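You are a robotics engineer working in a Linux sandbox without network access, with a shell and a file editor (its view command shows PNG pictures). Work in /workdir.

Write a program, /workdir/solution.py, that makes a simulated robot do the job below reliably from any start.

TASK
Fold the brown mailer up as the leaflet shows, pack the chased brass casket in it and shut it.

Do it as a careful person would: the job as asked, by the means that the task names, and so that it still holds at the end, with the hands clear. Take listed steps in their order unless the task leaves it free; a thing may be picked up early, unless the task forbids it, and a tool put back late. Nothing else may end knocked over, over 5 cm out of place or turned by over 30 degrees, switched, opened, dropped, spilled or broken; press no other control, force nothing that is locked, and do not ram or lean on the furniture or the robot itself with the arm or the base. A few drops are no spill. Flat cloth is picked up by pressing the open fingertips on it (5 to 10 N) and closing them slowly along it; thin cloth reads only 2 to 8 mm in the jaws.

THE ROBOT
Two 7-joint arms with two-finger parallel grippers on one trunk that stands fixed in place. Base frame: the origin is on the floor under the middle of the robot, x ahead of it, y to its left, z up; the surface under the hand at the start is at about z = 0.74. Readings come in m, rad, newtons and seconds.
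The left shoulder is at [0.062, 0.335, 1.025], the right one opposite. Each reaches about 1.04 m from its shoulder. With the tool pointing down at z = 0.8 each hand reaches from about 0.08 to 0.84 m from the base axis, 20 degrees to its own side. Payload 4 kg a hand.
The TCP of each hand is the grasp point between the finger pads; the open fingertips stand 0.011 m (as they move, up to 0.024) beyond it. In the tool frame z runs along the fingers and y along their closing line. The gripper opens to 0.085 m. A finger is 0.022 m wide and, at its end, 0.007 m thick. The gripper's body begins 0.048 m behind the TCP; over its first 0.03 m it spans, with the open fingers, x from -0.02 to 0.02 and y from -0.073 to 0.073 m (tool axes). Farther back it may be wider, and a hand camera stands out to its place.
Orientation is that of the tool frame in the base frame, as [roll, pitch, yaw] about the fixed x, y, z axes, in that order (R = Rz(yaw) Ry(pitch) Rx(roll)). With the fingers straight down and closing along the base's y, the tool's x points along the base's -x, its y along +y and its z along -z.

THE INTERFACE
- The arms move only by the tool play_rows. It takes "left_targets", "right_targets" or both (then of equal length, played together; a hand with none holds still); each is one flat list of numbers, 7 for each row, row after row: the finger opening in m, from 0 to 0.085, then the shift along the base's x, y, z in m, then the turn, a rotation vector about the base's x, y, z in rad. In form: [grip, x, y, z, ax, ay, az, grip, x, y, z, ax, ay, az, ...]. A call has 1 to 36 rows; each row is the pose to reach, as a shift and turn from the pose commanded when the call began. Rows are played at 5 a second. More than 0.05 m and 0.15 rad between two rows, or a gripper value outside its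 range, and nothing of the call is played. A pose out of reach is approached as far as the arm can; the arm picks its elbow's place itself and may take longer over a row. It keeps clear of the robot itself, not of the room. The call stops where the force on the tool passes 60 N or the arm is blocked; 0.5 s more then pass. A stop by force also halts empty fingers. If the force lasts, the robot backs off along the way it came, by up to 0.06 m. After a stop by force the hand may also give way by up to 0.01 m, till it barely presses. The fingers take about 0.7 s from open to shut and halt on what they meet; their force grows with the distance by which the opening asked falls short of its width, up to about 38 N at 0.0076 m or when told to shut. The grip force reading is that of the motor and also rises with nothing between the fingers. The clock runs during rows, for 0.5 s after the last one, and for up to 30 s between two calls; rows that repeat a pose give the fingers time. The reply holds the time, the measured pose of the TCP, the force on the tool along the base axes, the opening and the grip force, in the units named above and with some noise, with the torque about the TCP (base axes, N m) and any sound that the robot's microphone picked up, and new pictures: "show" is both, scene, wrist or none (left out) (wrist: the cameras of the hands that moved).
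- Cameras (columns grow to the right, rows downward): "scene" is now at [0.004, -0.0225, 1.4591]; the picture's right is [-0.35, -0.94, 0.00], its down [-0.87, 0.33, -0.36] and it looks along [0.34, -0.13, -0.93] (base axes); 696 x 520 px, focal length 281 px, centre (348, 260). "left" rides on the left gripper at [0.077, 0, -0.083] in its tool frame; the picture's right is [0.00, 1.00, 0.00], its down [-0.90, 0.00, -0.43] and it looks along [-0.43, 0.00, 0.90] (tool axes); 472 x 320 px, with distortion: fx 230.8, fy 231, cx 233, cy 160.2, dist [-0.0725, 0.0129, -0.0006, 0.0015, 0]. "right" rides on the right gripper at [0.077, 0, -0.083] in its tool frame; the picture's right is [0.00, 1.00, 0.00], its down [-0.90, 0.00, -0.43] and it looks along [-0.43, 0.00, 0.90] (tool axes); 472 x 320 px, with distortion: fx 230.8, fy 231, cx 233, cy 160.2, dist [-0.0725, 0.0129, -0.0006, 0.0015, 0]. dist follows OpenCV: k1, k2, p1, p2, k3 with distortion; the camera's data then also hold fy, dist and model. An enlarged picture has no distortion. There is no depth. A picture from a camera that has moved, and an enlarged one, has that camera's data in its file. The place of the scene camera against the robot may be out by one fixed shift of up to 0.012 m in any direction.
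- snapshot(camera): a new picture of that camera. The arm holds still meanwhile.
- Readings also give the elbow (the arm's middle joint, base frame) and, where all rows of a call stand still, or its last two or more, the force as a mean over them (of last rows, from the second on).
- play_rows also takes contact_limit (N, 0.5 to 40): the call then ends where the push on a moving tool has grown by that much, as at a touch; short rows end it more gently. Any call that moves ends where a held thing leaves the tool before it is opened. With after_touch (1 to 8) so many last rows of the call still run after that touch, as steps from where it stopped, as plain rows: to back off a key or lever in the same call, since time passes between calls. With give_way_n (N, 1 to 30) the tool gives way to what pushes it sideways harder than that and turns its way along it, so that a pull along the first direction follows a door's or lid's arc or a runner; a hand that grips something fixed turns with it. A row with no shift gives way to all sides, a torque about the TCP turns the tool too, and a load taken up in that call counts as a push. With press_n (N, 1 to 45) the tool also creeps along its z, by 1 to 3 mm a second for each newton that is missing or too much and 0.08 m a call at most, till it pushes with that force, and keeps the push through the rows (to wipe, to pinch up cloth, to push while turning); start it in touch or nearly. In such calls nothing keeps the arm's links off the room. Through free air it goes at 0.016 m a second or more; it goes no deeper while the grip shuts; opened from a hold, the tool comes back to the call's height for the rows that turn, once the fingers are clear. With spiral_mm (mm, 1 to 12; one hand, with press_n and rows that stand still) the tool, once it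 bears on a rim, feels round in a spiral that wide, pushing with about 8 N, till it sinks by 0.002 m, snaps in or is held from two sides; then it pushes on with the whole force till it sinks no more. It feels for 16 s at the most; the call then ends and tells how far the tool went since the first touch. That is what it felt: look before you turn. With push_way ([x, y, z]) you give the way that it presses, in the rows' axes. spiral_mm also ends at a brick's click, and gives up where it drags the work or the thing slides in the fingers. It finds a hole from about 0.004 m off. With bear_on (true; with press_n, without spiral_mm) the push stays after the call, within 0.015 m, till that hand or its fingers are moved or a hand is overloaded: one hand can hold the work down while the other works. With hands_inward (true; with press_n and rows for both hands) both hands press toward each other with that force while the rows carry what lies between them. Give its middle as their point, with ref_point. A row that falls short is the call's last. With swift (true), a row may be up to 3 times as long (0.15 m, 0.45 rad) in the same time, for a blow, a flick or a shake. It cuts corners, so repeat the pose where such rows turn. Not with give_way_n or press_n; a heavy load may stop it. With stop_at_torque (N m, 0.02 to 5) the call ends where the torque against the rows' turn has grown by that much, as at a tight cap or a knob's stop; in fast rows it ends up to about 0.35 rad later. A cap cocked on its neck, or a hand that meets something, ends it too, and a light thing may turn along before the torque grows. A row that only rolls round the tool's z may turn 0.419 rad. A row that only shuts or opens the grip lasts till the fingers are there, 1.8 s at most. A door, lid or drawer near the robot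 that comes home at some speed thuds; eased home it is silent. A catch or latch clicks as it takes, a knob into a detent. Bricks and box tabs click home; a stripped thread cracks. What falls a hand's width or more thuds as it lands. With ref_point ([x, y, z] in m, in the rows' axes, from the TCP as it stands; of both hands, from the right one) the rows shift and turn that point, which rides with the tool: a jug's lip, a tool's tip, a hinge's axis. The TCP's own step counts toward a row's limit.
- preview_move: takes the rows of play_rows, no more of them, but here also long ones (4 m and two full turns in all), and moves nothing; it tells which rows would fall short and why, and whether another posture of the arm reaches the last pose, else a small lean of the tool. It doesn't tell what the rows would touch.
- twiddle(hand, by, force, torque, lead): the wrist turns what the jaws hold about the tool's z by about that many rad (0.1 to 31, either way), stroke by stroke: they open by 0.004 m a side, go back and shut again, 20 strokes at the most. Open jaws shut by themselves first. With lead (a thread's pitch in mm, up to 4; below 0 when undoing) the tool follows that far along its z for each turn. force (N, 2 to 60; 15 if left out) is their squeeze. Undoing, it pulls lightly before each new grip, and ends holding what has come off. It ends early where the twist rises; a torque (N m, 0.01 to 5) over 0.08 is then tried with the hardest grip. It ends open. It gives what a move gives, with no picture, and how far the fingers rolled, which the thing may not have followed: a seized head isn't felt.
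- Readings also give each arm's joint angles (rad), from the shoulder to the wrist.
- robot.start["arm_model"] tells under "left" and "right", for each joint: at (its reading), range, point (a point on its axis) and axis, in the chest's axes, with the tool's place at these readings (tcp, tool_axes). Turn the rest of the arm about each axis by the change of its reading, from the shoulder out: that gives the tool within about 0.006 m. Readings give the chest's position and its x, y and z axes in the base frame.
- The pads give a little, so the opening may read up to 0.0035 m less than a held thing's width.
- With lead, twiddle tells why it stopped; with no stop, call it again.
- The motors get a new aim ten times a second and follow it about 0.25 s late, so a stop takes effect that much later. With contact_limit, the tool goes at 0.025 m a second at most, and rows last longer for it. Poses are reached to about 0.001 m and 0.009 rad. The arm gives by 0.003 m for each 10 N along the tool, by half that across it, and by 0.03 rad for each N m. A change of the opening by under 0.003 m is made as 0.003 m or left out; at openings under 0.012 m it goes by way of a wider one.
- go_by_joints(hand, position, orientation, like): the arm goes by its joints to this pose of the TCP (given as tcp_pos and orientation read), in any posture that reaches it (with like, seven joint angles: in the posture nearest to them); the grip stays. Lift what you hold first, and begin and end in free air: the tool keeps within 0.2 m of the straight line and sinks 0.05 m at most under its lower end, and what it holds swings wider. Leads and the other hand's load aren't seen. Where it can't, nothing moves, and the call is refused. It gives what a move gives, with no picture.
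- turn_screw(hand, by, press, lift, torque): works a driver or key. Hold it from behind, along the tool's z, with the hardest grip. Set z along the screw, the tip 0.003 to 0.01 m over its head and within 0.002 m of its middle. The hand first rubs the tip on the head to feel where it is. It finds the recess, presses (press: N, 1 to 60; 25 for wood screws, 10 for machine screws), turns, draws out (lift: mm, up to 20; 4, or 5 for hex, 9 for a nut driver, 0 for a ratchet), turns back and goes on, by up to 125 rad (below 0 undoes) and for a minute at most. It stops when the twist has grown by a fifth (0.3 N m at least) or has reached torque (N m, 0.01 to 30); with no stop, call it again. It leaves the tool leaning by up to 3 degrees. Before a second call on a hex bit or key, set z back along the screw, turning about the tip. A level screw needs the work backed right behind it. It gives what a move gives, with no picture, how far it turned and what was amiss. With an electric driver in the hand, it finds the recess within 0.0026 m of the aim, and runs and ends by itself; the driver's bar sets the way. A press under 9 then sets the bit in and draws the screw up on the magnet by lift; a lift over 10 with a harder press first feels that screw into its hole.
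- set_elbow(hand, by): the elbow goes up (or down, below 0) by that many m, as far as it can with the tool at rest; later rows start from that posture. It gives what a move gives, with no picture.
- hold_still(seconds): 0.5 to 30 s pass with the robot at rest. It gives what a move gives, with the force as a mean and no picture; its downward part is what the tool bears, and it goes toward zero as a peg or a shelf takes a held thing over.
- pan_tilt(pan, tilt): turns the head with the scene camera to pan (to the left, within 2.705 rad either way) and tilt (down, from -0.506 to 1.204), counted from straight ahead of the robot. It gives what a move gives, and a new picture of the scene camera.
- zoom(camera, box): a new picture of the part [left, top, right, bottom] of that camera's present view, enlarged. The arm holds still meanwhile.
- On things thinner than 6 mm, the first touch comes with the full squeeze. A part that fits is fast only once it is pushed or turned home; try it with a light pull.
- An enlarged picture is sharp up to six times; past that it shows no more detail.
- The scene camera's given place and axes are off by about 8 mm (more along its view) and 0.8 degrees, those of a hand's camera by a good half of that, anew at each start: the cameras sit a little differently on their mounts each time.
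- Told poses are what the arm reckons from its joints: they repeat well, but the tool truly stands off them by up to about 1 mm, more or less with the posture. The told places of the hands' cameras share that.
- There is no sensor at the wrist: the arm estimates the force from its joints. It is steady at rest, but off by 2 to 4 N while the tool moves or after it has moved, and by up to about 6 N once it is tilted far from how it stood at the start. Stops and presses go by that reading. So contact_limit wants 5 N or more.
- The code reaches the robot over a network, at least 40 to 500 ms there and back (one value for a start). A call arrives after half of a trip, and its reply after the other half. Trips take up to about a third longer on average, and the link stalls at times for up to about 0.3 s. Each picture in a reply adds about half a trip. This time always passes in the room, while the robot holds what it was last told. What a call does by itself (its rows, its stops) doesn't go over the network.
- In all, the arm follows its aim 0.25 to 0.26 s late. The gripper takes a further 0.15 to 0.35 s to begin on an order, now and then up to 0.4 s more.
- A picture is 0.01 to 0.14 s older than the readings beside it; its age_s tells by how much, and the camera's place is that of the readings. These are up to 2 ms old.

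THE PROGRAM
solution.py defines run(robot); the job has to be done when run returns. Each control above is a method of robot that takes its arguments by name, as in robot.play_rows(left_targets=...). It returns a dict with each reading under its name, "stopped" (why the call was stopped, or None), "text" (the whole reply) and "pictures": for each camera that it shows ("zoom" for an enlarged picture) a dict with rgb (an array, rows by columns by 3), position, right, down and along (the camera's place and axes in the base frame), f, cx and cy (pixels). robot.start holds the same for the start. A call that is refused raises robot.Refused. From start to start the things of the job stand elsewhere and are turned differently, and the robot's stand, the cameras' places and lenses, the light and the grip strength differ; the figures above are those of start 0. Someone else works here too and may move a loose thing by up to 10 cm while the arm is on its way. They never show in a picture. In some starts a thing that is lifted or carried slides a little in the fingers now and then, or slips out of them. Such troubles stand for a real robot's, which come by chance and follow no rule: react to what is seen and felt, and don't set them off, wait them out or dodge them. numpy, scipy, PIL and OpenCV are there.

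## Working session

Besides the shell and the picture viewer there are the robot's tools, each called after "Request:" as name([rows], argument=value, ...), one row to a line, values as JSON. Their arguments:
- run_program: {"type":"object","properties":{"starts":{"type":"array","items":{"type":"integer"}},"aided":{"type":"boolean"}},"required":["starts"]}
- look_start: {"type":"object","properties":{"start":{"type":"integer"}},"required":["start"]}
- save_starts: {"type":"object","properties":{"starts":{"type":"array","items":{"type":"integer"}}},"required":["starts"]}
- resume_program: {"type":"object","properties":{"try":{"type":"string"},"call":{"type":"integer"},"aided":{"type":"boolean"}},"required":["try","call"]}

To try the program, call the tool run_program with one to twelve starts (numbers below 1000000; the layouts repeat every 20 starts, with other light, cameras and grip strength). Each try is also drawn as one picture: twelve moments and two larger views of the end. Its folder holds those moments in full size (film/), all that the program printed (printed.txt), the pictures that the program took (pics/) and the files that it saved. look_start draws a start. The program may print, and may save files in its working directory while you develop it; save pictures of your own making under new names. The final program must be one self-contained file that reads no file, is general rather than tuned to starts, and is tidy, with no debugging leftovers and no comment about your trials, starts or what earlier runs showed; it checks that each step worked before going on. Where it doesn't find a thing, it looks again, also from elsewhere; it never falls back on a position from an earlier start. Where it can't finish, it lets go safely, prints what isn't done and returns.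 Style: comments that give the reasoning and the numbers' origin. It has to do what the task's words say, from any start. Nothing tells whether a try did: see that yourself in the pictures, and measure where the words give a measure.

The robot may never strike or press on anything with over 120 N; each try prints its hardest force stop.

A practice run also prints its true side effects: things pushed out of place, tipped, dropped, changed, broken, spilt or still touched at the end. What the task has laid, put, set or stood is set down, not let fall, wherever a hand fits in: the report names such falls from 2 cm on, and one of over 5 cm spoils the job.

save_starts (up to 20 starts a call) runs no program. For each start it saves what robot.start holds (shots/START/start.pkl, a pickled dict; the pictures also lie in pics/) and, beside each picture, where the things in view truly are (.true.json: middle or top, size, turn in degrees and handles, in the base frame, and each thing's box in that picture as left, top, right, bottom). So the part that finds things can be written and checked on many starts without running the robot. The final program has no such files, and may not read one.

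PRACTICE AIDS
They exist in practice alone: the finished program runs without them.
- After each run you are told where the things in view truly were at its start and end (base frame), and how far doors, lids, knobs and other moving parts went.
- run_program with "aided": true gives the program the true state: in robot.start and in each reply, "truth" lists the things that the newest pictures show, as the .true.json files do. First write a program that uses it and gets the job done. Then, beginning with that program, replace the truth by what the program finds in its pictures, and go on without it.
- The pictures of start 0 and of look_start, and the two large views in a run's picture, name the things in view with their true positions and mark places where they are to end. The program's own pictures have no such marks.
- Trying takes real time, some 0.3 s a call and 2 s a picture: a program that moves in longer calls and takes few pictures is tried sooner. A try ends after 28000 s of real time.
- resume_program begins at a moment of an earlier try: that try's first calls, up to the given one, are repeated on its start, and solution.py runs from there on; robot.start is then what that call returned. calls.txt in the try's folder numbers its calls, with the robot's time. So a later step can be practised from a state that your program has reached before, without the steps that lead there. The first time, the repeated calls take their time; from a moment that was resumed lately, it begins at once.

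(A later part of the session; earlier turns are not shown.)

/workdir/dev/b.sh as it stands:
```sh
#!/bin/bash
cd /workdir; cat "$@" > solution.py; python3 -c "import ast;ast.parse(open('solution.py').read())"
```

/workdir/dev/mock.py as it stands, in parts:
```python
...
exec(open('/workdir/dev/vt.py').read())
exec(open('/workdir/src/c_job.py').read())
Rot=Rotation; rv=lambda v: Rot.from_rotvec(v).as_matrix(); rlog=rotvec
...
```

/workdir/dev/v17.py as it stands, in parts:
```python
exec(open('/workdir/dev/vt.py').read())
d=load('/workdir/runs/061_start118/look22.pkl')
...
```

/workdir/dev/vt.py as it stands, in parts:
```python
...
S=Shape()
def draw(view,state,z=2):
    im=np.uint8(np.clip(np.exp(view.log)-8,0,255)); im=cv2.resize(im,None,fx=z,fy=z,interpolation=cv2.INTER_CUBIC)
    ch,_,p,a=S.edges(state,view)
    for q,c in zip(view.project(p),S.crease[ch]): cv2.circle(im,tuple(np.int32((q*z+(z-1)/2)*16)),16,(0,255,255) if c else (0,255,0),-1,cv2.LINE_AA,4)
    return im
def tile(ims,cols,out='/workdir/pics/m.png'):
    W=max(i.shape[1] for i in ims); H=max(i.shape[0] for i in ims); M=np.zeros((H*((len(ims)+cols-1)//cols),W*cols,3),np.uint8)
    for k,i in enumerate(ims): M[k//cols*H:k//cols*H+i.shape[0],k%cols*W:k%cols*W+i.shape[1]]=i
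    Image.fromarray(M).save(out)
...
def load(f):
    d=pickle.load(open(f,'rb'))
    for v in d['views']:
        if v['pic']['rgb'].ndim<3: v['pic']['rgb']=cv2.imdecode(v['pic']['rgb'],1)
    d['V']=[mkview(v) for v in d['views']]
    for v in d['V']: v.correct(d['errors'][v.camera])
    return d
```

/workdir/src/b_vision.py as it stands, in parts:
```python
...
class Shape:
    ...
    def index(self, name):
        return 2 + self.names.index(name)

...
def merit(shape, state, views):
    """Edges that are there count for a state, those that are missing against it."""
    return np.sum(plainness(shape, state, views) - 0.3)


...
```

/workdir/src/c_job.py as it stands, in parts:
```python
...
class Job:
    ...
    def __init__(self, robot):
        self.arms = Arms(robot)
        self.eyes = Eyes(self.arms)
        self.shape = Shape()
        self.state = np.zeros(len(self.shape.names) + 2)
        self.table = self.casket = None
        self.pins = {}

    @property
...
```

```bash
cd /workdir; cat > dev/v18.py <<'E'
exec(open('/workdir/dev/vt.py').read())
ims=[]
for r,n in (('118',22),('115',23),('29',24),('30',23)):
    d=load(f'/workdir/runs/062_start{r}/look{n}.pkl'); k=S.index('tuck'); V=d['V'][-3:]; est=d['est']
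    def at(a): x=est.copy(); x[k]=a; return x
    print(r,[v.camera for v in V])
    for v in V: print('  ',v.camera,[round(merit(S,at(a),[v])-merit(S,est,[v])) for a in range(0,100,5)])
    if r in('118','115'): ims+=[draw(v,est,1) for v in V[:2]]
tile(ims,2)
E
python3 dev/v18.py | head -20; awk '$1>=258 && $1<=263' runs/062_start115/detail.txt | sed -E 's/\| ([A-Z]+=[^ ]* )*L=([^ ]*) [^|]*\|/| L=\2 |/' | cut -c1-130
```

```text
118 ['scene', 'right', 'left']
   scene [-26, -26, -25, -23, -18, -14, -2, 3, -2, -10, -5, 2, -18, -18, -11, -8, -15, -19, -24, -28]
   right [-85, -87, -84, -78, -64, -83, -41, -41, -37, -33, -14, -1, -17, -38, -43, -44, -43, -45, -46, -47]
   left [-5, -5, -5, -5, -5, -5, -4, -4, -3, -3, -2, 0, 1, 0, 0, -2, -2, -3, -3, -4]
115 ['scene', 'right', 'left']
   scene [-32, -33, -33, -32, -31, -29, -15, -13, -16, -15, -8, 0, -22, -24, -13, -8, -19, -32, -34, -36]
   right [-47, -51, -50, -47, -42, -36, -28, -28, -28, -22, 8, 0, -25, -35, -40, -43, -43, -43, -46, -46]
   left [-10, -9, -9, -9, -9, -8, -4, -3, -2, 0, 0, 0, -2, -3, -4, -5, -3, 1, -5, -7]
29 ['scene', 'right', 'left']
   scene [-39, -39, -40, -42, -46, -46, -25, -21, -17, -11, 1, -1, -27, -28, -16, -25, -28, -34, -42, -44]
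   right [-63, -64, -61, -60, -42, -60, -41, -35, -33, -30, -19, 1, -10, -32, -39, -43, -44, -46, -46, -44]
   left [-5, -5, -5, -5, -5, -5, -3, -2, -2, -1, 0, 0, 0, -1, -2, -3, -3, -1, -2, -4]
30 ['scene', 'right', 'left']
   scene [-25, -24, -23, -19, -17, -21, -18, -23, -22, -18, -8, 1, -23, -27, -17, -22, -28, -26, -31, -35]
   right [-60, -60, -57, -51, -40, -60, -42, -41, -36, -32, -20, -1, -13, -32, -37, -40, -40, -42, -43, -42]
   left [-9, -8, -9, -9, -9, -9, -6, -5, -5, -3, -1, 0, -1, -2, -4, -6, -5, -5, -6, -7]
258 558 play l [-23.8  -5.    4.5] o0.0 F[-0.4  0.5  2.1] | L=-28 | [-2.2 -2.4 -0.7] 0 stopped in row 5 (left hand): the force on 
259 559 play l [-23.   -4.1   3.4] o0.0 F[-9.1 -5.8 34.8] | L=-28 | [-2.2 -2.4 -0.7] 0 
260 563 play r [111.1  76.5 114.6] o19.6 F[-0.1 -1.8 -0.2] | L=-27 | [-2.3 -2.4 -0.7] 0 
261 565 play r [111.5  75.2 115.5] o3.2 F[ 0.4 -2.5  1.3] | L=-22 | [-2.3 -2.4 -0.7] 0 
262 570 play r [ 69.9  52.  124. ] o2.7 F[ 6.2  0.4 -0.4] | L=-21 | [-2.  -2.4 -0.7] 0 
263 574 hold | L=-21 | [-1.7 -2.4 -0.5] 0 
```

View /workdir/pics/m.png

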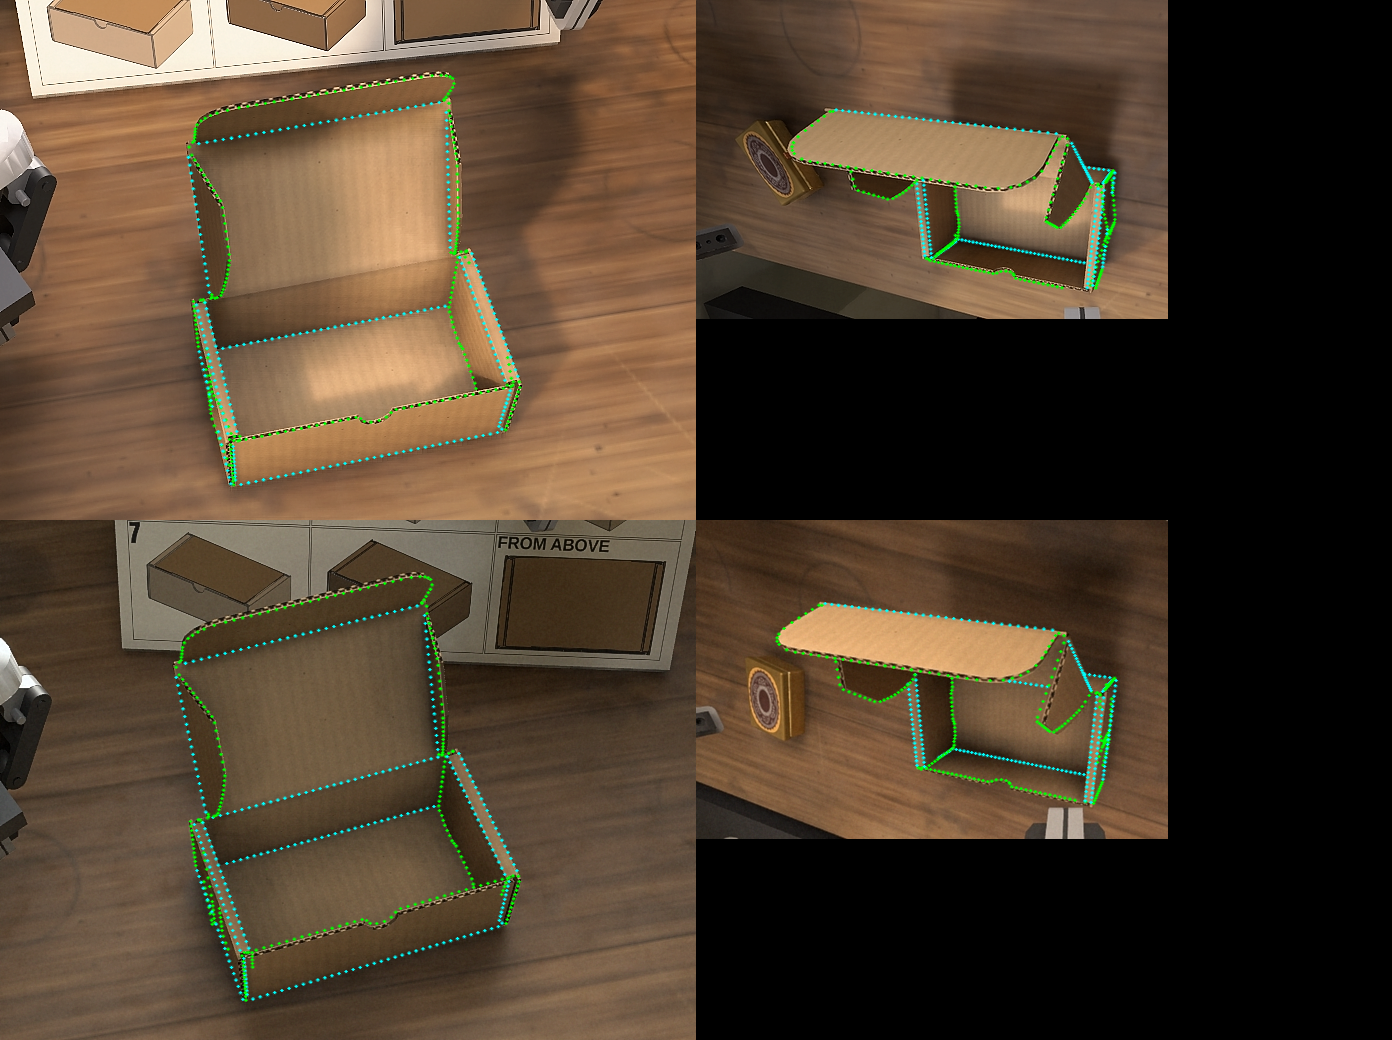

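```bash
cd /workdir; python3 - <<'E'
p='src/c_job.py'; s=open(p).read()
a="        self.pins = {}\n"; assert s.count(a)==1
s=s.replace(a,"        self.pins = {}              # the hands that have to stay where they are, and what for\n")
open(p,'w').write(s)
E
dev/b.sh src/a_base.py src/b_vision.py src/c_job.py; cp solution.py dev/final_v2.py; awk 'length>120' solution.py | wc -l; diff dev/final_v1.py solution.py
```

```text
0
730c730
<         self.pins = {}
---
>         self.pins = {}              # the hands that have to stay where they are, and what for
1216a1217,1218
>         held = min(rise, 111)       # the wrist bends back no further, so the shutting jaws draw the lid up to that
>         wide = min(30 + 3.4 * (rise - held), 85)
1219c1221
<             up, inward = lid_axes(rise)
---
>             up, inward = lid_axes(held)
1232c1234,1235
<             arms.move(hand, [box.tip((s * 160, 60, 190), down(-s * 80)), grip(first, 30, 60), grip(first, 30)])
---
>             arms.move(hand, [box.tip((s * 160, 60, 190), down(-s * 80), wide), grip(first, wide, 60)]
>                       + [grip(first, opening) for opening in np.linspace(wide, 20, 5)])
1262,1263c1265,1268
<         arms.move("right", [box.tip((200 - 40 * k, 17 * k, 230 + 10 * k), down(-90 * k)) for k in (3, 2, 1)])
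<         self.park(1, -1)
---
>         # From the head, the flap's edge lies before the leaflet's ruling: this hand's camera has to watch it too.
>         arms.move("right", [box.tip((80, 50, 260), down(-270)), box.tip((115, 50, 250), down(-175, right=15))])
>         self.park(-1)
>         self.pins[1] = "watch"
1455c1460
<         yield folding("fold the tuck flap", self.tuck, 42, {"tuck": 56})
---
>         yield folding("fold the tuck flap", self.tuck, 42, {"tuck": 54, "lid": -29})
```

Request:
run_program(starts=[138,135,121,124,136,120,122,123,125,126])

```text
start 138: the program ran to its end; ended at 709 s after 329 calls; force stops 0; side effects: none; picture: runs/063_start138/film.png
truly, at the start (base frame, m): brown mailer middle [0.434, -0.125, 0.741], turned -94.0 degrees; chased brass casket middle [0.466, 0.178, 0.756], turned 32.0 degrees; brown mailer inside top [0.438, -0.126, 0.743], turned -94.0 degrees; brown mailer left inner wall middle [0.447, 0.059, 0.741], turned to 0.0 degrees (shut 90.0, open 0.0); brown mailer left wall top middle [0.445, 0.028, 0.741], turned to 0.0 degrees (shut 90.0, open 0.0); brown mailer right back ear middle [0.507, -0.244, 0.741], turned to 0.0 degrees (shut 90.0, open 0.0); brown mailer right outer wall middle [0.426, -0.247, 0.741], turned to -0.0 degrees (shut 90.0, open 0.0); brown mailer right wall top middle [0.424, -0.279, 0.741], turned to 0.0 degrees (shut 90.0, open 0.0); brown mailer right inner wall middle [0.422, -0.31, 0.741], turned to 0.0 degrees (shut 90.0, open 0.0); brown mailer right lid wing middle [0.591, -0.239, 0.741], turned to 0.0 degrees (shut 90.0, open 0.0); brown mailer left outer wall middle [0.443, -0.004, 0.741], turned to -0.0 degrees (shut 90.0, open 0.0);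 brown mailer left back ear middle [0.523, -0.018, 0.741], turned to 0.0 degrees (shut 90.0, open 0.0); brown mailer back wall middle [0.517, -0.131, 0.741], turned to -0.0 degrees (shut 90.0, open 0.0); brown mailer right front ear middle [0.346, -0.233, 0.741], turned to -0.0 degrees (shut 90.0, open 0.0); brown mailer lid middle [0.597, -0.137, 0.741], turned to -0.0 degrees (shut 90.0, open 0.0); brown mailer left lid wing middle [0.605, -0.034, 0.741], turned to 0.0 degrees (shut 90.0, open 0.0)
truly, at the end (base frame, m): brown mailer middle [0.469, -0.146, 0.741], turned -87.0 degrees; chased brass casket middle [0.462, -0.146, 0.759], turned 92.0 degrees; brown mailer inside top [0.473, -0.146, 0.743], turned -87.0 degrees; brown mailer left wall top middle [0.464, -0.056, 0.798], turned to 94.1 degrees (shut 90.0, open 0.0); brown mailer right wall top middle [0.474, -0.236, 0.798], turned to 92.8 degrees (shut 90.0, open 0.0); brown mailer left outer wall middle [0.464, -0.053, 0.77], turned to 89.5 degrees (shut 90.0, open 0.0); brown mailer right outer wall middle [0.474, -0.239, 0.77], turned to 89.5 degrees (shut 90.0, open 0.0); brown mailer left front ear middle [0.434, -0.058, 0.769], turned to 89.5 degrees (shut 90.0, open 0.0); brown mailer left inner wall middle [0.465, -0.06, 0.77], turned to 85.2 degrees (shut 90.0, open 0.0); brown mailer right inner wall middle [0.474, -0.232, 0.77], turned to 86.5 degrees (shut 90.0, open 0.0); brown mailer left lid wing middle [0.466, -0.068, 0.776], turned to 101.5 degrees (shut 90.0, open 0.0); brown mailer right lid wing middle [0.474, -0.224, 0.776], turned to 101.5 degrees (shut 90.0, open 0.0); brown mailer left back ear middle [0.494, -0.054, 0.768], turned to 89.5 degrees (shut 90.0, open 0.0); brown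 mailer lid middle [0.47, -0.146, 0.796], turned to 91.5 degrees (shut 90.0, open 0.0); brown mailer front wall middle [0.415, -0.149, 0.77], turned to 89.4 degrees (shut 90.0, open 0.0); brown mailer tuck flap middle [0.418, -0.149, 0.769], turned to 88.0 degrees (shut 90.0, open 0.0)
truly, parts that move: brown mailer left inner wall turns from 90 (shut) to 0 (open) degrees: 0 at the start, -1.5 to 106.5 on the way, 85.2 at the end; brown mailer left wall top turns from 90 (shut) to 0 (open) degrees: 0 at the start, 0 to 99.5 on the way, 94.1 at the end; brown mailer right back ear turns from 90 (shut) to 0 (open) degrees: 0 at the start, -17.3 to 142 on the way, 89.5 at the end; brown mailer right outer wall turns from 90 (shut) to 0 (open) degrees: -0 at the start, -0 to 90.4 on the way, 89.5 at the end; brown mailer right wall top turns from 90 (shut) to 0 (open) degrees: 0 at the start, 0 to 98.9 on the way, 92.8 at the end; brown mailer right inner wall turns from 90 (shut) to 0 (open) degrees: 0 at the start, -1.4 to 107.6 on the way, 86.5 at the end; brown mailer right lid wing turns from 90 (shut) to 0 (open) degrees: 0 at the start, -1.4 to 172 on the way, 101.5 at the end; brown mailer left outer wall turns from 90 (shut) to 0 (open) degrees: -0 at the start, -0 to 90.5 on the way, 89.5 at the end
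The mailer is folded, packed and shut.

start 135: the program ran to its end; ended at 779 s after 341 calls; force stops 0; side effects: none; picture: runs/063_start135/film.png
truly, at the start (base frame, m): brown mailer middle [0.328, -0.224, 0.741], turned -61.0 degrees; chased brass casket middle [0.402, 0.182, 0.756], turned 173.0 degrees; brown mailer inside top [0.332, -0.222, 0.743], turned -61.0 degrees; brown mailer left lid wing middle [0.422, -0.054, 0.741], turned to 0.0 degrees (shut 90.0, open 0.0); brown mailer left back ear middle [0.344, -0.085, 0.741], turned to 0.0 degrees (shut 90.0, open 0.0); brown mailer left inner wall middle [0.238, -0.062, 0.741], turned to 0.0 degrees (shut 90.0, open 0.0); brown mailer left wall top middle [0.253, -0.089, 0.741], turned to 0.0 degrees (shut 90.0, open 0.0); brown mailer left outer wall middle [0.269, -0.117, 0.741], turned to -0.0 degrees (shut 90.0, open 0.0); brown mailer right inner wall middle [0.418, -0.386, 0.741], turned to 0.0 degrees (shut 90.0, open 0.0); brown mailer lid middle [0.471, -0.144, 0.741], turned to -0.0 degrees (shut 90.0, open 0.0); brown mailer right wall top middle [0.403, -0.358, 0.741], turned to 0.0 degrees (shut 90.0, open 0.0); brown mailer back wall middle [0.4, -0.184, 0.741], turned to -0.0 degrees (shut 90.0, open 0.0); brown mailer tuck flap middle [0.538, -0.107, 0.741], turned to -0.0 degrees (shut 90.0, open 0.0); brown mailer right outer wall middle [0.387, -0.33, 0.741], turned to -0.0 degrees (shut 90.0, open 0.0); brown mailer right front ear middle [0.312, -0.362, 0.741], turned to -0.0 degrees (shut 90.0, open 0.0); brown mailer right back ear middle [0.454, -0.284, 0.741], turned to 0.0 degrees (shut 90.0, open 0.0)
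truly, at the end (base frame, m): brown mailer middle [0.466, -0.13, 0.741], turned -87.0 degrees; chased brass casket middle [0.46, -0.131, 0.759], turned 93.0 degrees; brown mailer inside top [0.47, -0.13, 0.743], turned -87.0 degrees; brown mailer right wall top middle [0.47, -0.221, 0.798], turned to 93.3 degrees (shut 90.0, open 0.0); brown mailer left wall top middle [0.461, -0.04, 0.798], turned to 93.4 degrees (shut 90.0, open 0.0); brown mailer right outer wall middle [0.471, -0.224, 0.77], turned to 89.5 degrees (shut 90.0, open 0.0); brown mailer right front ear middle [0.44, -0.222, 0.769], turned to 89.5 degrees (shut 90.0, open 0.0); brown mailer left outer wall middle [0.461, -0.037, 0.77], turned to 89.5 degrees (shut 90.0, open 0.0); brown mailer left front ear middle [0.431, -0.042, 0.769], turned to 89.5 degrees (shut 90.0, open 0.0); brown mailer right inner wall middle [0.47, -0.217, 0.77], turned to 86.0 degrees (shut 90.0, open 0.0); brown mailer left inner wall middle [0.461, -0.044, 0.77], turned to 85.9 degrees (shut 90.0, open 0.0); brown mailer right lid wing middle [0.471, -0.208, 0.776], turned to 101.6 degrees (shut 90.0, open 0.0); brown mailer left lid wing middle [0.463, -0.053, 0.776], turned to 101.7 degrees (shut 90.0, open 0.0); brown mailer left back ear middle [0.491, -0.039, 0.768], turned to 89.5 degrees (shut 90.0, open 0.0); brown mailer right back ear middle [0.5, -0.219, 0.768], turned to 89.5 degrees (shut 90.0, open 0.0); brown mailer lid middle [0.466, -0.13, 0.796], turned to 91.5 degrees (shut 90.0, open 0.0)
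truly, parts that move: brown mailer left lid wing turns from 90 (shut) to 0 (open) degrees: 0 at the start, -1.3 to 172 on the way, 101.7 at the end; brown mailer left back ear turns from 90 (shut) to 0 (open) degrees: 0 at the start, -17.5 to 141.5 on the way, 89.5 at the end; brown mailer left inner wall turns from 90 (shut) to 0 (open) degrees: 0 at the start, -1.5 to 106.6 on the way, 85.9 at the end; brown mailer left wall top turns from 90 (shut) to 0 (open) degrees: 0 at the start, 0 to 99.4 on the way, 93.4 at the end; brown mailer left outer wall turns from 90 (shut) to 0 (open) degrees: -0 at the start, -0 to 90.5 on the way, 89.5 at the end; brown mailer right inner wall turns from 90 (shut) to 0 (open) degrees: 0 at the start, 0 to 108.6 on the way, 86 at the end; brown mailer lid turns from 90 (shut) to 0 (open) degrees: -0 at the start, -63.5 to 91.5 on the way, 91.5 at the end; brown mailer right wall top turns from 90 (shut) to 0 (open) degrees: 0 at the start, 0 to 96.9 on the way, 93.3 at the end
The mailer is folded, packed and shut.

start 121: the program ran to its end; ended at 778 s after 334 calls; force stops 0; side effects: none; picture: runs/063_start121/film.png
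truly, at the start (base frame, m): brown mailer middle [0.393, -0.074, 0.741], turned -107.0 degrees; chased brass casket middle [0.472, 0.204, 0.756], turned 112.0 degrees; brown mailer inside top [0.397, -0.075, 0.743], turned -107.0 degrees; brown mailer right lid wing middle [0.519, -0.221, 0.741], turned to 0.0 degrees (shut 90.0, open 0.0); brown mailer right back ear middle [0.437, -0.207, 0.741], turned to 0.0 degrees (shut 90.0, open 0.0); brown mailer lid middle [0.549, -0.123, 0.741], turned to -0.0 degrees (shut 90.0, open 0.0); brown mailer back wall middle [0.472, -0.099, 0.741], turned to -0.0 degrees (shut 90.0, open 0.0); brown mailer tuck flap middle [0.623, -0.146, 0.741], turned to -0.0 degrees (shut 90.0, open 0.0); brown mailer left inner wall middle [0.448, 0.103, 0.741], turned to 0.0 degrees (shut 90.0, open 0.0); brown mailer right outer wall middle [0.357, -0.191, 0.741], turned to -0.0 degrees (shut 90.0, open 0.0); brown mailer left wall top middle [0.439, 0.073, 0.741], turned to 0.0 degrees (shut 90.0, open 0.0); brown mailer right wall top middle [0.347, -0.221, 0.741], turned to 0.0 degrees (shut 90.0, open 0.0); brown mailer left lid wing middle [0.58, -0.025, 0.741], turned to 0.0 degrees (shut 90.0, open 0.0); brown mailer right inner wall middle [0.338, -0.251, 0.741], turned to 0.0 degrees (shut 90.0, open 0.0); brown mailer left outer wall middle [0.43, 0.042, 0.741], turned to -0.0 degrees (shut 90.0, open 0.0); brown mailer left back ear middle [0.504, 0.01, 0.741], turned to 0.0 degrees (shut 90.0, open 0.0)
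truly, at the end (base frame, m): brown mailer middle [0.47, -0.143, 0.741], turned -88.0 degrees; chased brass casket middle [0.465, -0.144, 0.759], turned 93.0 degrees; brown mailer inside top [0.474, -0.143, 0.743], turned -88.0 degrees; brown mailer left wall top middle [0.466, -0.053, 0.798], turned to 93.5 degrees (shut 90.0, open 0.0); brown mailer right wall top middle [0.473, -0.233, 0.798], turned to 92.9 degrees (shut 90.0, open 0.0); brown mailer left outer wall middle [0.466, -0.049, 0.77], turned to 89.5 degrees (shut 90.0, open 0.0); brown mailer right outer wall middle [0.474, -0.236, 0.77], turned to 89.5 degrees (shut 90.0, open 0.0); brown mailer left front ear middle [0.436, -0.054, 0.769], turned to 89.5 degrees (shut 90.0, open 0.0); brown mailer left inner wall middle [0.466, -0.056, 0.77], turned to 85.7 degrees (shut 90.0, open 0.0); brown mailer right inner wall middle [0.473, -0.229, 0.77], turned to 86.4 degrees (shut 90.0, open 0.0); brown mailer left lid wing middle [0.468, -0.065, 0.776], turned to 101.7 degrees (shut 90.0, open 0.0); brown mailer right lid wing middle [0.474, -0.22, 0.776], turned to 101.7 degrees (shut 90.0, open 0.0); brown mailer left back ear middle [0.496, -0.052, 0.768], turned to 89.5 degrees (shut 90.0, open 0.0); brown mailer lid middle [0.47, -0.143, 0.796], turned to 91.5 degrees (shut 90.0, open 0.0); brown mailer front wall middle [0.416, -0.145, 0.77], turned to 89.4 degrees (shut 90.0, open 0.0); brown mailer tuck flap middle [0.419, -0.145, 0.769], turned to 88.0 degrees (shut 90.0, open 0.0)
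truly, parts that move: brown mailer right lid wing turns from 90 (shut) to 0 (open) degrees: 0 at the start, -1.7 to 172 on the way, 101.7 at the end; brown mailer right back ear turns from 90 (shut) to 0 (open) degrees: 0 at the start, -14.4 to 143.7 on the way, 89.5 at the end; brown mailer lid turns from 90 (shut) to 0 (open) degrees: -0 at the start, -63.5 to 91.5 on the way, 91.5 at the end; brown mailer back wall turns from 90 (shut) to 0 (open) degrees: -0 at the start, -1.1 to 141.7 on the way, 91 at the end; brown mailer tuck flap turns from 90 (shut) to 0 (open) degrees: -0 at the start, -0.1 to 104 on the way, 88 at the end; brown mailer left inner wall turns from 90 (shut) to 0 (open) degrees: 0 at the start, -0.4 to 108.3 on the way, 85.7 at the end; brown mailer right outer wall turns from 90 (shut) to 0 (open) degrees: -0 at the start, -0 to 90.4 on the way, 89.5 at the end; brown mailer left wall top turns from 90 (shut) to 0 (open) degrees: 0 at the start, 0 to 99.5 on the way, 93.5 at the end
The mailer is folded, packed and shut.

start 124: the program ran to its end; ended at 792 s after 341 calls; force stops 0; side effects: none; picture: runs/063_start124/film.png
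truly, at the start (base frame, m): brown mailer middle [0.408, -0.219, 0.741], turned -106.0 degrees; chased brass casket middle [0.444, 0.188, 0.756], turned -119.0 degrees; brown mailer inside top [0.411, -0.22, 0.743], turned -106.0 degrees; brown mailer left inner wall middle [0.457, -0.041, 0.741], turned to 0.0 degrees (shut 90.0, open 0.0); brown mailer left wall top middle [0.449, -0.071, 0.741], turned to 0.0 degrees (shut 90.0, open 0.0); brown mailer right lid wing middle [0.538, -0.362, 0.741], turned to 0.0 degrees (shut 90.0, open 0.0); brown mailer right back ear middle [0.455, -0.35, 0.741], turned to 0.0 degrees (shut 90.0, open 0.0); brown mailer left outer wall middle [0.44, -0.101, 0.741], turned to -0.0 degrees (shut 90.0, open 0.0); brown mailer left back ear middle [0.516, -0.131, 0.741], turned to 0.0 degrees (shut 90.0, open 0.0); brown mailer right inner wall middle [0.358, -0.397, 0.741], turned to 0.0 degrees (shut 90.0, open 0.0); brown mailer right wall top middle [0.366, -0.367, 0.741], turned to 0.0 degrees (shut 90.0, open 0.0); brown mailer left front ear middle [0.36, -0.088, 0.741], turned to -0.0 degrees (shut 90.0, open 0.0); brown mailer right outer wall middle [0.375, -0.337, 0.741], turned to -0.0 degrees (shut 90.0, open 0.0); brown mailer left lid wing middle [0.593, -0.164, 0.741], turned to 0.0 degrees (shut 90.0, open 0.0); brown mailer lid middle [0.565, -0.263, 0.741], turned to -0.0 degrees (shut 90.0, open 0.0); leaflet middle [0.801, -0.11, 0.873], turned -91.0 degrees
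truly, at the end (base frame, m): brown mailer middle [0.472, -0.135, 0.741], turned -85.0 degrees; chased brass casket middle [0.467, -0.136, 0.759], turned -86.0 degrees; brown mailer inside top [0.476, -0.135, 0.743], turned -85.0 degrees; brown mailer left wall top middle [0.464, -0.045, 0.798], turned to 93.2 degrees (shut 90.0, open 0.0); brown mailer right wall top middle [0.48, -0.225, 0.798], turned to 93.7 degrees (shut 90.0, open 0.0); brown mailer left outer wall middle [0.464, -0.042, 0.77], turned to 89.5 degrees (shut 90.0, open 0.0); brown mailer right outer wall middle [0.48, -0.228, 0.77], turned to 89.5 degrees (shut 90.0, open 0.0); brown mailer left inner wall middle [0.465, -0.049, 0.77], turned to 86.1 degrees (shut 90.0, open 0.0); brown mailer left front ear middle [0.434, -0.048, 0.769], turned to 89.5 degrees (shut 90.0, open 0.0); brown mailer right inner wall middle [0.479, -0.221, 0.77], turned to 85.6 degrees (shut 90.0, open 0.0); brown mailer left back ear middle [0.494, -0.043, 0.768], turned to 89.5 degrees (shut 90.0, open 0.0); brown mailer left lid wing middle [0.466, -0.057, 0.776], turned to 101.7 degrees (shut 90.0, open 0.0); brown mailer right lid wing middle [0.479, -0.212, 0.776], turned to 101.7 degrees (shut 90.0, open 0.0); brown mailer lid middle [0.473, -0.135, 0.796], turned to 91.5 degrees (shut 90.0, open 0.0); brown mailer front wall middle [0.418, -0.139, 0.77], turned to 89.4 degrees (shut 90.0, open 0.0); brown mailer tuck flap middle [0.421, -0.139, 0.769], turned to 88.0 degrees (shut 90.0, open 0.0)
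truly, parts that move: brown mailer left inner wall turns from 90 (shut) to 0 (open) degrees: 0 at the start, -1.5 to 107.2 on the way, 86.1 at the end; brown mailer left wall top turns from 90 (shut) to 0 (open) degrees: 0 at the start, 0 to 99.5 on the way, 93.2 at the end; brown mailer right lid wing turns from 90 (shut) to 0 (open) degrees: 0 at the start, -1.5 to 172 on the way, 101.7 at the end; brown mailer right back ear turns from 90 (shut) to 0 (open) degrees: 0 at the start, -16.3 to 142.4 on the way, 89.5 at the end; brown mailer left outer wall turns from 90 (shut) to 0 (open) degrees: -0 at the start, -0 to 90.5 on the way, 89.5 at the end; brown mailer left back ear turns from 90 (shut) to 0 (open) degrees: 0 at the start, -16.3 to 140.1 on the way, 89.5 at the end; brown mailer right inner wall turns from 90 (shut) to 0 (open) degrees: 0 at the start, -1.5 to 108.8 on the way, 85.6 at the end; brown mailer right wall top turns from 90 (shut) to 0 (open) degrees: 0 at the start, 0 to 97.6 on the way, 93.7 at the end
The mailer is folded, packed and shut.

start 136: the program ran to its end; ended at 761 s after 332 calls; force stops 0; side effects: none; picture: runs/063_start136/film.png
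truly, at the start (base frame, m): brown mailer middle [0.392, -0.098, 0.741], turned -89.0 degrees; chased brass casket middle [0.482, 0.241, 0.756], turned 25.0 degrees; brown mailer inside top [0.396, -0.098, 0.743], turned -89.0 degrees; brown mailer left inner wall middle [0.39, 0.087, 0.741], turned to 0.0 degrees (shut 90.0, open 0.0); brown mailer left back ear middle [0.472, 0.017, 0.741], turned to 0.0 degrees (shut 90.0, open 0.0); brown mailer right back ear middle [0.475, -0.211, 0.741], turned to 0.0 degrees (shut 90.0, open 0.0); brown mailer left lid wing middle [0.555, 0.007, 0.741], turned to 0.0 degrees (shut 90.0, open 0.0); brown mailer left wall top middle [0.391, 0.056, 0.741], turned to 0.0 degrees (shut 90.0, open 0.0); brown mailer right lid wing middle [0.558, -0.199, 0.741], turned to 0.0 degrees (shut 90.0, open 0.0); brown mailer right inner wall middle [0.395, -0.283, 0.741], turned to 0.0 degrees (shut 90.0, open 0.0); brown mailer right wall top middle [0.394, -0.252, 0.741], turned to 0.0 degrees (shut 90.0, open 0.0); brown mailer left outer wall middle [0.391, 0.024, 0.741], turned to -0.0 degrees (shut 90.0, open 0.0); brown mailer right outer wall middle [0.394, -0.22, 0.741], turned to -0.0 degrees (shut 90.0, open 0.0); brown mailer back wall middle [0.475, -0.097, 0.741], turned to -0.0 degrees (shut 90.0, open 0.0); brown mailer lid middle [0.556, -0.096, 0.741], turned to -0.0 degrees (shut 90.0, open 0.0); brown mailer right front ear middle [0.313, -0.212, 0.741], turned to -0.0 degrees (shut 90.0, open 0.0)
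truly, at the end (base frame, m): brown mailer middle [0.473, -0.14, 0.741], turned -82.0 degrees; chased brass casket middle [0.468, -0.141, 0.759], turned 98.0 degrees; brown mailer inside top [0.477, -0.139, 0.743], turned -82.0 degrees; brown mailer left wall top middle [0.46, -0.051, 0.798], turned to 93.0 degrees (shut 90.0, open 0.0); brown mailer right wall top middle [0.486, -0.229, 0.798], turned to 92.8 degrees (shut 90.0, open 0.0); brown mailer left outer wall middle [0.459, -0.047, 0.77], turned to 89.5 degrees (shut 90.0, open 0.0); brown mailer right outer wall middle [0.486, -0.232, 0.77], turned to 89.5 degrees (shut 90.0, open 0.0); brown mailer left back ear middle [0.489, -0.046, 0.768], turned to 89.5 degrees (shut 90.0, open 0.0); brown mailer left inner wall middle [0.46, -0.054, 0.77], turned to 86.3 degrees (shut 90.0, open 0.0); brown mailer left lid wing middle [0.462, -0.063, 0.776], turned to 101.7 degrees (shut 90.0, open 0.0); brown mailer left front ear middle [0.43, -0.055, 0.769], turned to 89.5 degrees (shut 90.0, open 0.0); brown mailer right inner wall middle [0.485, -0.225, 0.77], turned to 86.5 degrees (shut 90.0, open 0.0); brown mailer right lid wing middle [0.485, -0.217, 0.776], turned to 101.6 degrees (shut 90.0, open 0.0); brown mailer right back ear middle [0.515, -0.225, 0.768], turned to 89.5 degrees (shut 90.0, open 0.0); brown mailer lid middle [0.473, -0.14, 0.796], turned to 91.5 degrees (shut 90.0, open 0.0); brown mailer front wall middle [0.419, -0.148, 0.77], turned to 89.4 degrees (shut 90.0, open 0.0)
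truly, parts that move: brown mailer left inner wall turns from 90 (shut) to 0 (open) degrees: 0 at the start, -1.5 to 107.8 on the way, 86.3 at the end; brown mailer left back ear turns from 90 (shut) to 0 (open) degrees: 0 at the start, -14.9 to 142.2 on the way, 89.5 at the end; brown mailer right back ear turns from 90 (shut) to 0 (open) degrees: 0 at the start, -14.9 to 144.3 on the way, 89.5 at the end; brown mailer left lid wing turns from 90 (shut) to 0 (open) degrees: 0 at the start, -1 to 172 on the way, 101.7 at the end; brown mailer left wall top turns from 90 (shut) to 0 (open) degrees: 0 at the start, 0 to 99.5 on the way, 93 at the end; brown mailer right lid wing turns from 90 (shut) to 0 (open) degrees: 0 at the start, -1.5 to 172 on the way, 101.6 at the end; brown mailer right inner wall turns from 90 (shut) to 0 (open) degrees: 0 at the start, -0.6 to 108.9 on the way, 86.5 at the end; brown mailer right wall top turns from 90 (shut) to 0 (open) degrees: 0 at the start, 0 to 98.2 on the way, 92.8 at the end
The mailer is folded, packed and shut.

start 120: the program ran to its end; ended at 819 s after 366 calls; force stops 0; side effects: none; picture: runs/063_start120/film.png
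truly, at the start (base frame, m): brown mailer middle [0.385, -0.175, 0.741], turned -42.0 degrees; chased brass casket middle [0.482, 0.148, 0.756], turned -176.0 degrees; brown mailer inside top [0.387, -0.172, 0.743], turned -42.0 degrees; brown mailer left lid wing middle [0.418, 0.016, 0.741], turned to 0.0 degrees (shut 90.0, open 0.0); brown mailer right outer wall middle [0.475, -0.256, 0.741], turned to -0.0 degrees (shut 90.0, open 0.0); brown mailer right wall top middle [0.499, -0.278, 0.741], turned to 0.0 degrees (shut 90.0, open 0.0); brown mailer right inner wall middle [0.522, -0.299, 0.741], turned to 0.0 degrees (shut 90.0, open 0.0); brown mailer right front ear middle [0.415, -0.311, 0.741], turned to -0.0 degrees (shut 90.0, open 0.0); brown mailer right back ear middle [0.523, -0.19, 0.741], turned to 0.0 degrees (shut 90.0, open 0.0); brown mailer tuck flap middle [0.546, 0.004, 0.741], turned to -0.0 degrees (shut 90.0, open 0.0); brown mailer lid middle [0.494, -0.053, 0.741], turned to -0.0 degrees (shut 90.0, open 0.0); brown mailer left back ear middle [0.355, -0.038, 0.741], turned to 0.0 degrees (shut 90.0, open 0.0); brown mailer front wall middle [0.33, -0.236, 0.741], turned to 0.0 degrees (shut 90.0, open 0.0); brown mailer back wall middle [0.44, -0.113, 0.741], turned to -0.0 degrees (shut 90.0, open 0.0); brown mailer right lid wing middle [0.571, -0.122, 0.741], turned to 0.0 degrees (shut 90.0, open 0.0); brown mailer left wall top middle [0.271, -0.072, 0.741], turned to 0.0 degrees (shut 90.0, open 0.0)
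truly, at the end (base frame, m): brown mailer middle [0.468, -0.155, 0.741], turned -83.0 degrees; chased brass casket middle [0.459, -0.155, 0.759], turned 96.0 degrees; brown mailer inside top [0.472, -0.154, 0.743], turned -83.0 degrees; brown mailer left wall top middle [0.458, -0.065, 0.798], turned to 93.2 degrees (shut 90.0, open 0.0); brown mailer right wall top middle [0.479, -0.244, 0.798], turned to 94.0 degrees (shut 90.0, open 0.0); brown mailer right front ear middle [0.448, -0.248, 0.769], turned to 89.5 degrees (shut 90.0, open 0.0); brown mailer left outer wall middle [0.457, -0.062, 0.77], turned to 89.5 degrees (shut 90.0, open 0.0); brown mailer right outer wall middle [0.479, -0.248, 0.77], turned to 89.5 degrees (shut 90.0, open 0.0); brown mailer left inner wall middle [0.458, -0.069, 0.77], turned to 86.1 degrees (shut 90.0, open 0.0); brown mailer left back ear middle [0.487, -0.062, 0.768], turned to 89.5 degrees (shut 90.0, open 0.0); brown mailer right inner wall middle [0.478, -0.241, 0.77], turned to 85.3 degrees (shut 90.0, open 0.0); brown mailer left front ear middle [0.427, -0.069, 0.769], turned to 89.5 degrees (shut 90.0, open 0.0); brown mailer left lid wing middle [0.46, -0.077, 0.776], turned to 101.7 degrees (shut 90.0, open 0.0); brown mailer right lid wing middle [0.478, -0.232, 0.776], turned to 101.6 degrees (shut 90.0, open 0.0); brown mailer right back ear middle [0.508, -0.241, 0.768], turned to 89.5 degrees (shut 90.0, open 0.0); brown mailer lid middle [0.469, -0.155, 0.796], turned to 91.5 degrees (shut 90.0, open 0.0)
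truly, parts that move: brown mailer left lid wing turns from 90 (shut) to 0 (open) degrees: 0 at the start, -1 to 172 on the way, 101.7 at the end; brown mailer right outer wall turns from 90 (shut) to 0 (open) degrees: -0 at the start, -0 to 90.4 on the way, 89.5 at the end; brown mailer right wall top turns from 90 (shut) to 0 (open) degrees: 0 at the start, 0 to 98.9 on the way, 94 at the end; brown mailer right inner wall turns from 90 (shut) to 0 (open) degrees: 0 at the start, -1.5 to 109 on the way, 85.3 at the end; brown mailer right front ear turns from 90 (shut) to 0 (open) degrees: -0 at the start, -27.8 to 147.2 on the way, 89.5 at the end; brown mailer right back ear turns from 90 (shut) to 0 (open) degrees: 0 at the start, -17.3 to 143.1 on the way, 89.5 at the end; brown mailer tuck flap turns from 90 (shut) to 0 (open) degrees: -0 at the start, -0.1 to 102.6 on the way, 88 at the end; brown mailer lid turns from 90 (shut) to 0 (open) degrees: -0 at the start, -60.5 to 91.5 on the way, 91.5 at the end
The mailer is folded, packed and shut.

start 122: the program ran to its end; ended at 793 s after 346 calls; force stops 0; side effects: none; picture: runs/063_start122/film.png
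truly, at the start (base frame, m): brown mailer middle [0.402, -0.013, 0.741], turned -120.0 degrees; chased brass casket middle [0.421, 0.274, 0.756], turned 143.0 degrees; brown mailer inside top [0.406, -0.015, 0.743], turned -120.0 degrees; brown mailer right lid wing middle [0.493, -0.184, 0.741], turned to 0.0 degrees (shut 90.0, open 0.0); brown mailer lid middle [0.544, -0.095, 0.741], turned to -0.0 degrees (shut 90.0, open 0.0); brown mailer right back ear middle [0.416, -0.152, 0.741], turned to 0.0 degrees (shut 90.0, open 0.0); brown mailer tuck flap middle [0.611, -0.134, 0.741], turned to -0.0 degrees (shut 90.0, open 0.0); brown mailer back wall middle [0.474, -0.055, 0.741], turned to -0.0 degrees (shut 90.0, open 0.0); brown mailer right outer wall middle [0.341, -0.119, 0.741], turned to -0.0 degrees (shut 90.0, open 0.0); brown mailer left inner wall middle [0.495, 0.147, 0.741], turned to 0.0 degrees (shut 90.0, open 0.0); brown mailer left lid wing middle [0.596, -0.006, 0.741], turned to 0.0 degrees (shut 90.0, open 0.0); brown mailer right wall top middle [0.325, -0.147, 0.741], turned to 0.0 degrees (shut 90.0, open 0.0); brown mailer left wall top middle [0.479, 0.12, 0.741], turned to 0.0 degrees (shut 90.0, open 0.0); brown mailer right inner wall middle [0.31, -0.174, 0.741], turned to 0.0 degrees (shut 90.0, open 0.0); brown mailer left front ear middle [0.389, 0.125, 0.741], turned to -0.0 degrees (shut 90.0, open 0.0); brown mailer left back ear middle [0.529, 0.044, 0.741], turned to 0.0 degrees (shut 90.0, open 0.0)
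truly, at the end (base frame, m): brown mailer middle [0.47, -0.142, 0.741], turned -87.0 degrees; chased brass casket middle [0.464, -0.143, 0.759], turned 93.0 degrees; brown mailer inside top [0.474, -0.141, 0.743], turned -87.0 degrees; brown mailer left wall top middle [0.465, -0.052, 0.798], turned to 93.2 degrees (shut 90.0, open 0.0); brown mailer right wall top middle [0.475, -0.232, 0.798], turned to 93.0 degrees (shut 90.0, open 0.0); brown mailer left outer wall middle [0.465, -0.048, 0.77], turned to 89.5 degrees (shut 90.0, open 0.0); brown mailer right outer wall middle [0.475, -0.235, 0.77], turned to 89.5 degrees (shut 90.0, open 0.0); brown mailer left front ear middle [0.435, -0.053, 0.769], turned to 89.5 degrees (shut 90.0, open 0.0); brown mailer left inner wall middle [0.465, -0.055, 0.77], turned to 86.1 degrees (shut 90.0, open 0.0); brown mailer right inner wall middle [0.474, -0.228, 0.77], turned to 86.2 degrees (shut 90.0, open 0.0); brown mailer left lid wing middle [0.467, -0.064, 0.776], turned to 101.7 degrees (shut 90.0, open 0.0); brown mailer right lid wing middle [0.475, -0.219, 0.776], turned to 101.7 degrees (shut 90.0, open 0.0); brown mailer left back ear middle [0.495, -0.05, 0.768], turned to 89.5 degrees (shut 90.0, open 0.0); brown mailer right back ear middle [0.504, -0.23, 0.768], turned to 89.5 degrees (shut 90.0, open 0.0); brown mailer lid middle [0.47, -0.142, 0.796], turned to 91.5 degrees (shut 90.0, open 0.0); brown mailer front wall middle [0.416, -0.144, 0.77], turned to 89.4 degrees (shut 90.0, open 0.0)
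truly, parts that move: brown mailer right lid wing turns from 90 (shut) to 0 (open) degrees: 0 at the start, -1.3 to 172 on the way, 101.7 at the end; brown mailer lid turns from 90 (shut) to 0 (open) degrees: -0 at the start, -60 to 91.5 on the way, 91.5 at the end; brown mailer right back ear turns from 90 (shut) to 0 (open) degrees: 0 at the start, -13.2 to 143 on the way, 89.5 at the end; brown mailer tuck flap turns from 90 (shut) to 0 (open) degrees: -0 at the start, -0 to 102.7 on the way, 88 at the end; brown mailer back wall turns from 90 (shut) to 0 (open) degrees: -0 at the start, -1.3 to 141.1 on the way, 91 at the end; brown mailer right outer wall turns from 90 (shut) to 0 (open) degrees: -0 at the start, -0 to 90.4 on the way, 89.5 at the end; brown mailer left inner wall turns from 90 (shut) to 0 (open) degrees: 0 at the start, 0 to 108.1 on the way, 86.1 at the end; brown mailer left lid wing turns from 90 (shut) to 0 (open) degrees: 0 at the start, -1.5 to 172 on the way, 101.7 at the end
The mailer is folded, packed and shut.

start 123: the program ran to its end; ended at 746 s after 340 calls; force stops 0; side effects: none; picture: runs/063_start123/film.png
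truly, at the start (base frame, m): brown mailer middle [0.391, -0.149, 0.741], turned -79.0 degrees; chased brass casket middle [0.418, 0.166, 0.756], turned -116.0 degrees; brown mailer inside top [0.394, -0.149, 0.743], turned -79.0 degrees; brown mailer left lid wing middle [0.531, -0.016, 0.741], turned to 0.0 degrees (shut 90.0, open 0.0); brown mailer left back ear middle [0.448, -0.022, 0.741], turned to 0.0 degrees (shut 90.0, open 0.0); brown mailer right wall top middle [0.421, -0.3, 0.741], turned to 0.0 degrees (shut 90.0, open 0.0); brown mailer right inner wall middle [0.427, -0.331, 0.741], turned to 0.0 degrees (shut 90.0, open 0.0); brown mailer right outer wall middle [0.415, -0.269, 0.741], turned to -0.0 degrees (shut 90.0, open 0.0); brown mailer right back ear middle [0.493, -0.245, 0.741], turned to 0.0 degrees (shut 90.0, open 0.0); brown mailer left inner wall middle [0.354, 0.032, 0.741], turned to 0.0 degrees (shut 90.0, open 0.0); brown mailer left wall top middle [0.36, 0.002, 0.741], turned to 0.0 degrees (shut 90.0, open 0.0); brown mailer right front ear middle [0.333, -0.277, 0.741], turned to -0.0 degrees (shut 90.0, open 0.0); brown mailer left outer wall middle [0.366, -0.03, 0.741], turned to -0.0 degrees (shut 90.0, open 0.0); brown mailer right lid wing middle [0.572, -0.218, 0.741], turned to 0.0 degrees (shut 90.0, open 0.0); brown mailer lid middle [0.551, -0.117, 0.741], turned to -0.0 degrees (shut 90.0, open 0.0); brown mailer tuck flap middle [0.627, -0.102, 0.741], turned to -0.0 degrees (shut 90.0, open 0.0)
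truly, at the end (base frame, m): brown mailer middle [0.475, -0.158, 0.741], turned -80.0 degrees; chased brass casket middle [0.47, -0.158, 0.759], turned -80.0 degrees; brown mailer inside top [0.479, -0.158, 0.743], turned -80.0 degrees; brown mailer right wall top middle [0.49, -0.247, 0.798], turned to 93.2 degrees (shut 90.0, open 0.0); brown mailer left wall top middle [0.46, -0.069, 0.798], turned to 93.6 degrees (shut 90.0, open 0.0); brown mailer right outer wall middle [0.491, -0.251, 0.77], turned to 89.5 degrees (shut 90.0, open 0.0); brown mailer left outer wall middle [0.46, -0.066, 0.77], turned to 89.5 degrees (shut 90.0, open 0.0); brown mailer left back ear middle [0.49, -0.065, 0.768], turned to 89.5 degrees (shut 90.0, open 0.0); brown mailer right inner wall middle [0.49, -0.244, 0.77], turned to 86.1 degrees (shut 90.0, open 0.0); brown mailer left inner wall middle [0.461, -0.073, 0.77], turned to 85.6 degrees (shut 90.0, open 0.0); brown mailer right lid wing middle [0.489, -0.235, 0.776], turned to 101.6 degrees (shut 90.0, open 0.0); brown mailer left lid wing middle [0.463, -0.081, 0.776], turned to 100.6 degrees (shut 90.0, open 0.0); brown mailer left front ear middle [0.43, -0.075, 0.769], turned to 89.5 degrees (shut 90.0, open 0.0); brown mailer right back ear middle [0.52, -0.242, 0.768], turned to 89.5 degrees (shut 90.0, open 0.0); brown mailer lid middle [0.476, -0.158, 0.796], turned to 91.5 degrees (shut 90.0, open 0.0); brown mailer front wall middle [0.422, -0.167, 0.77], turned to 89.4 degrees (shut 90.0, open 0.0)
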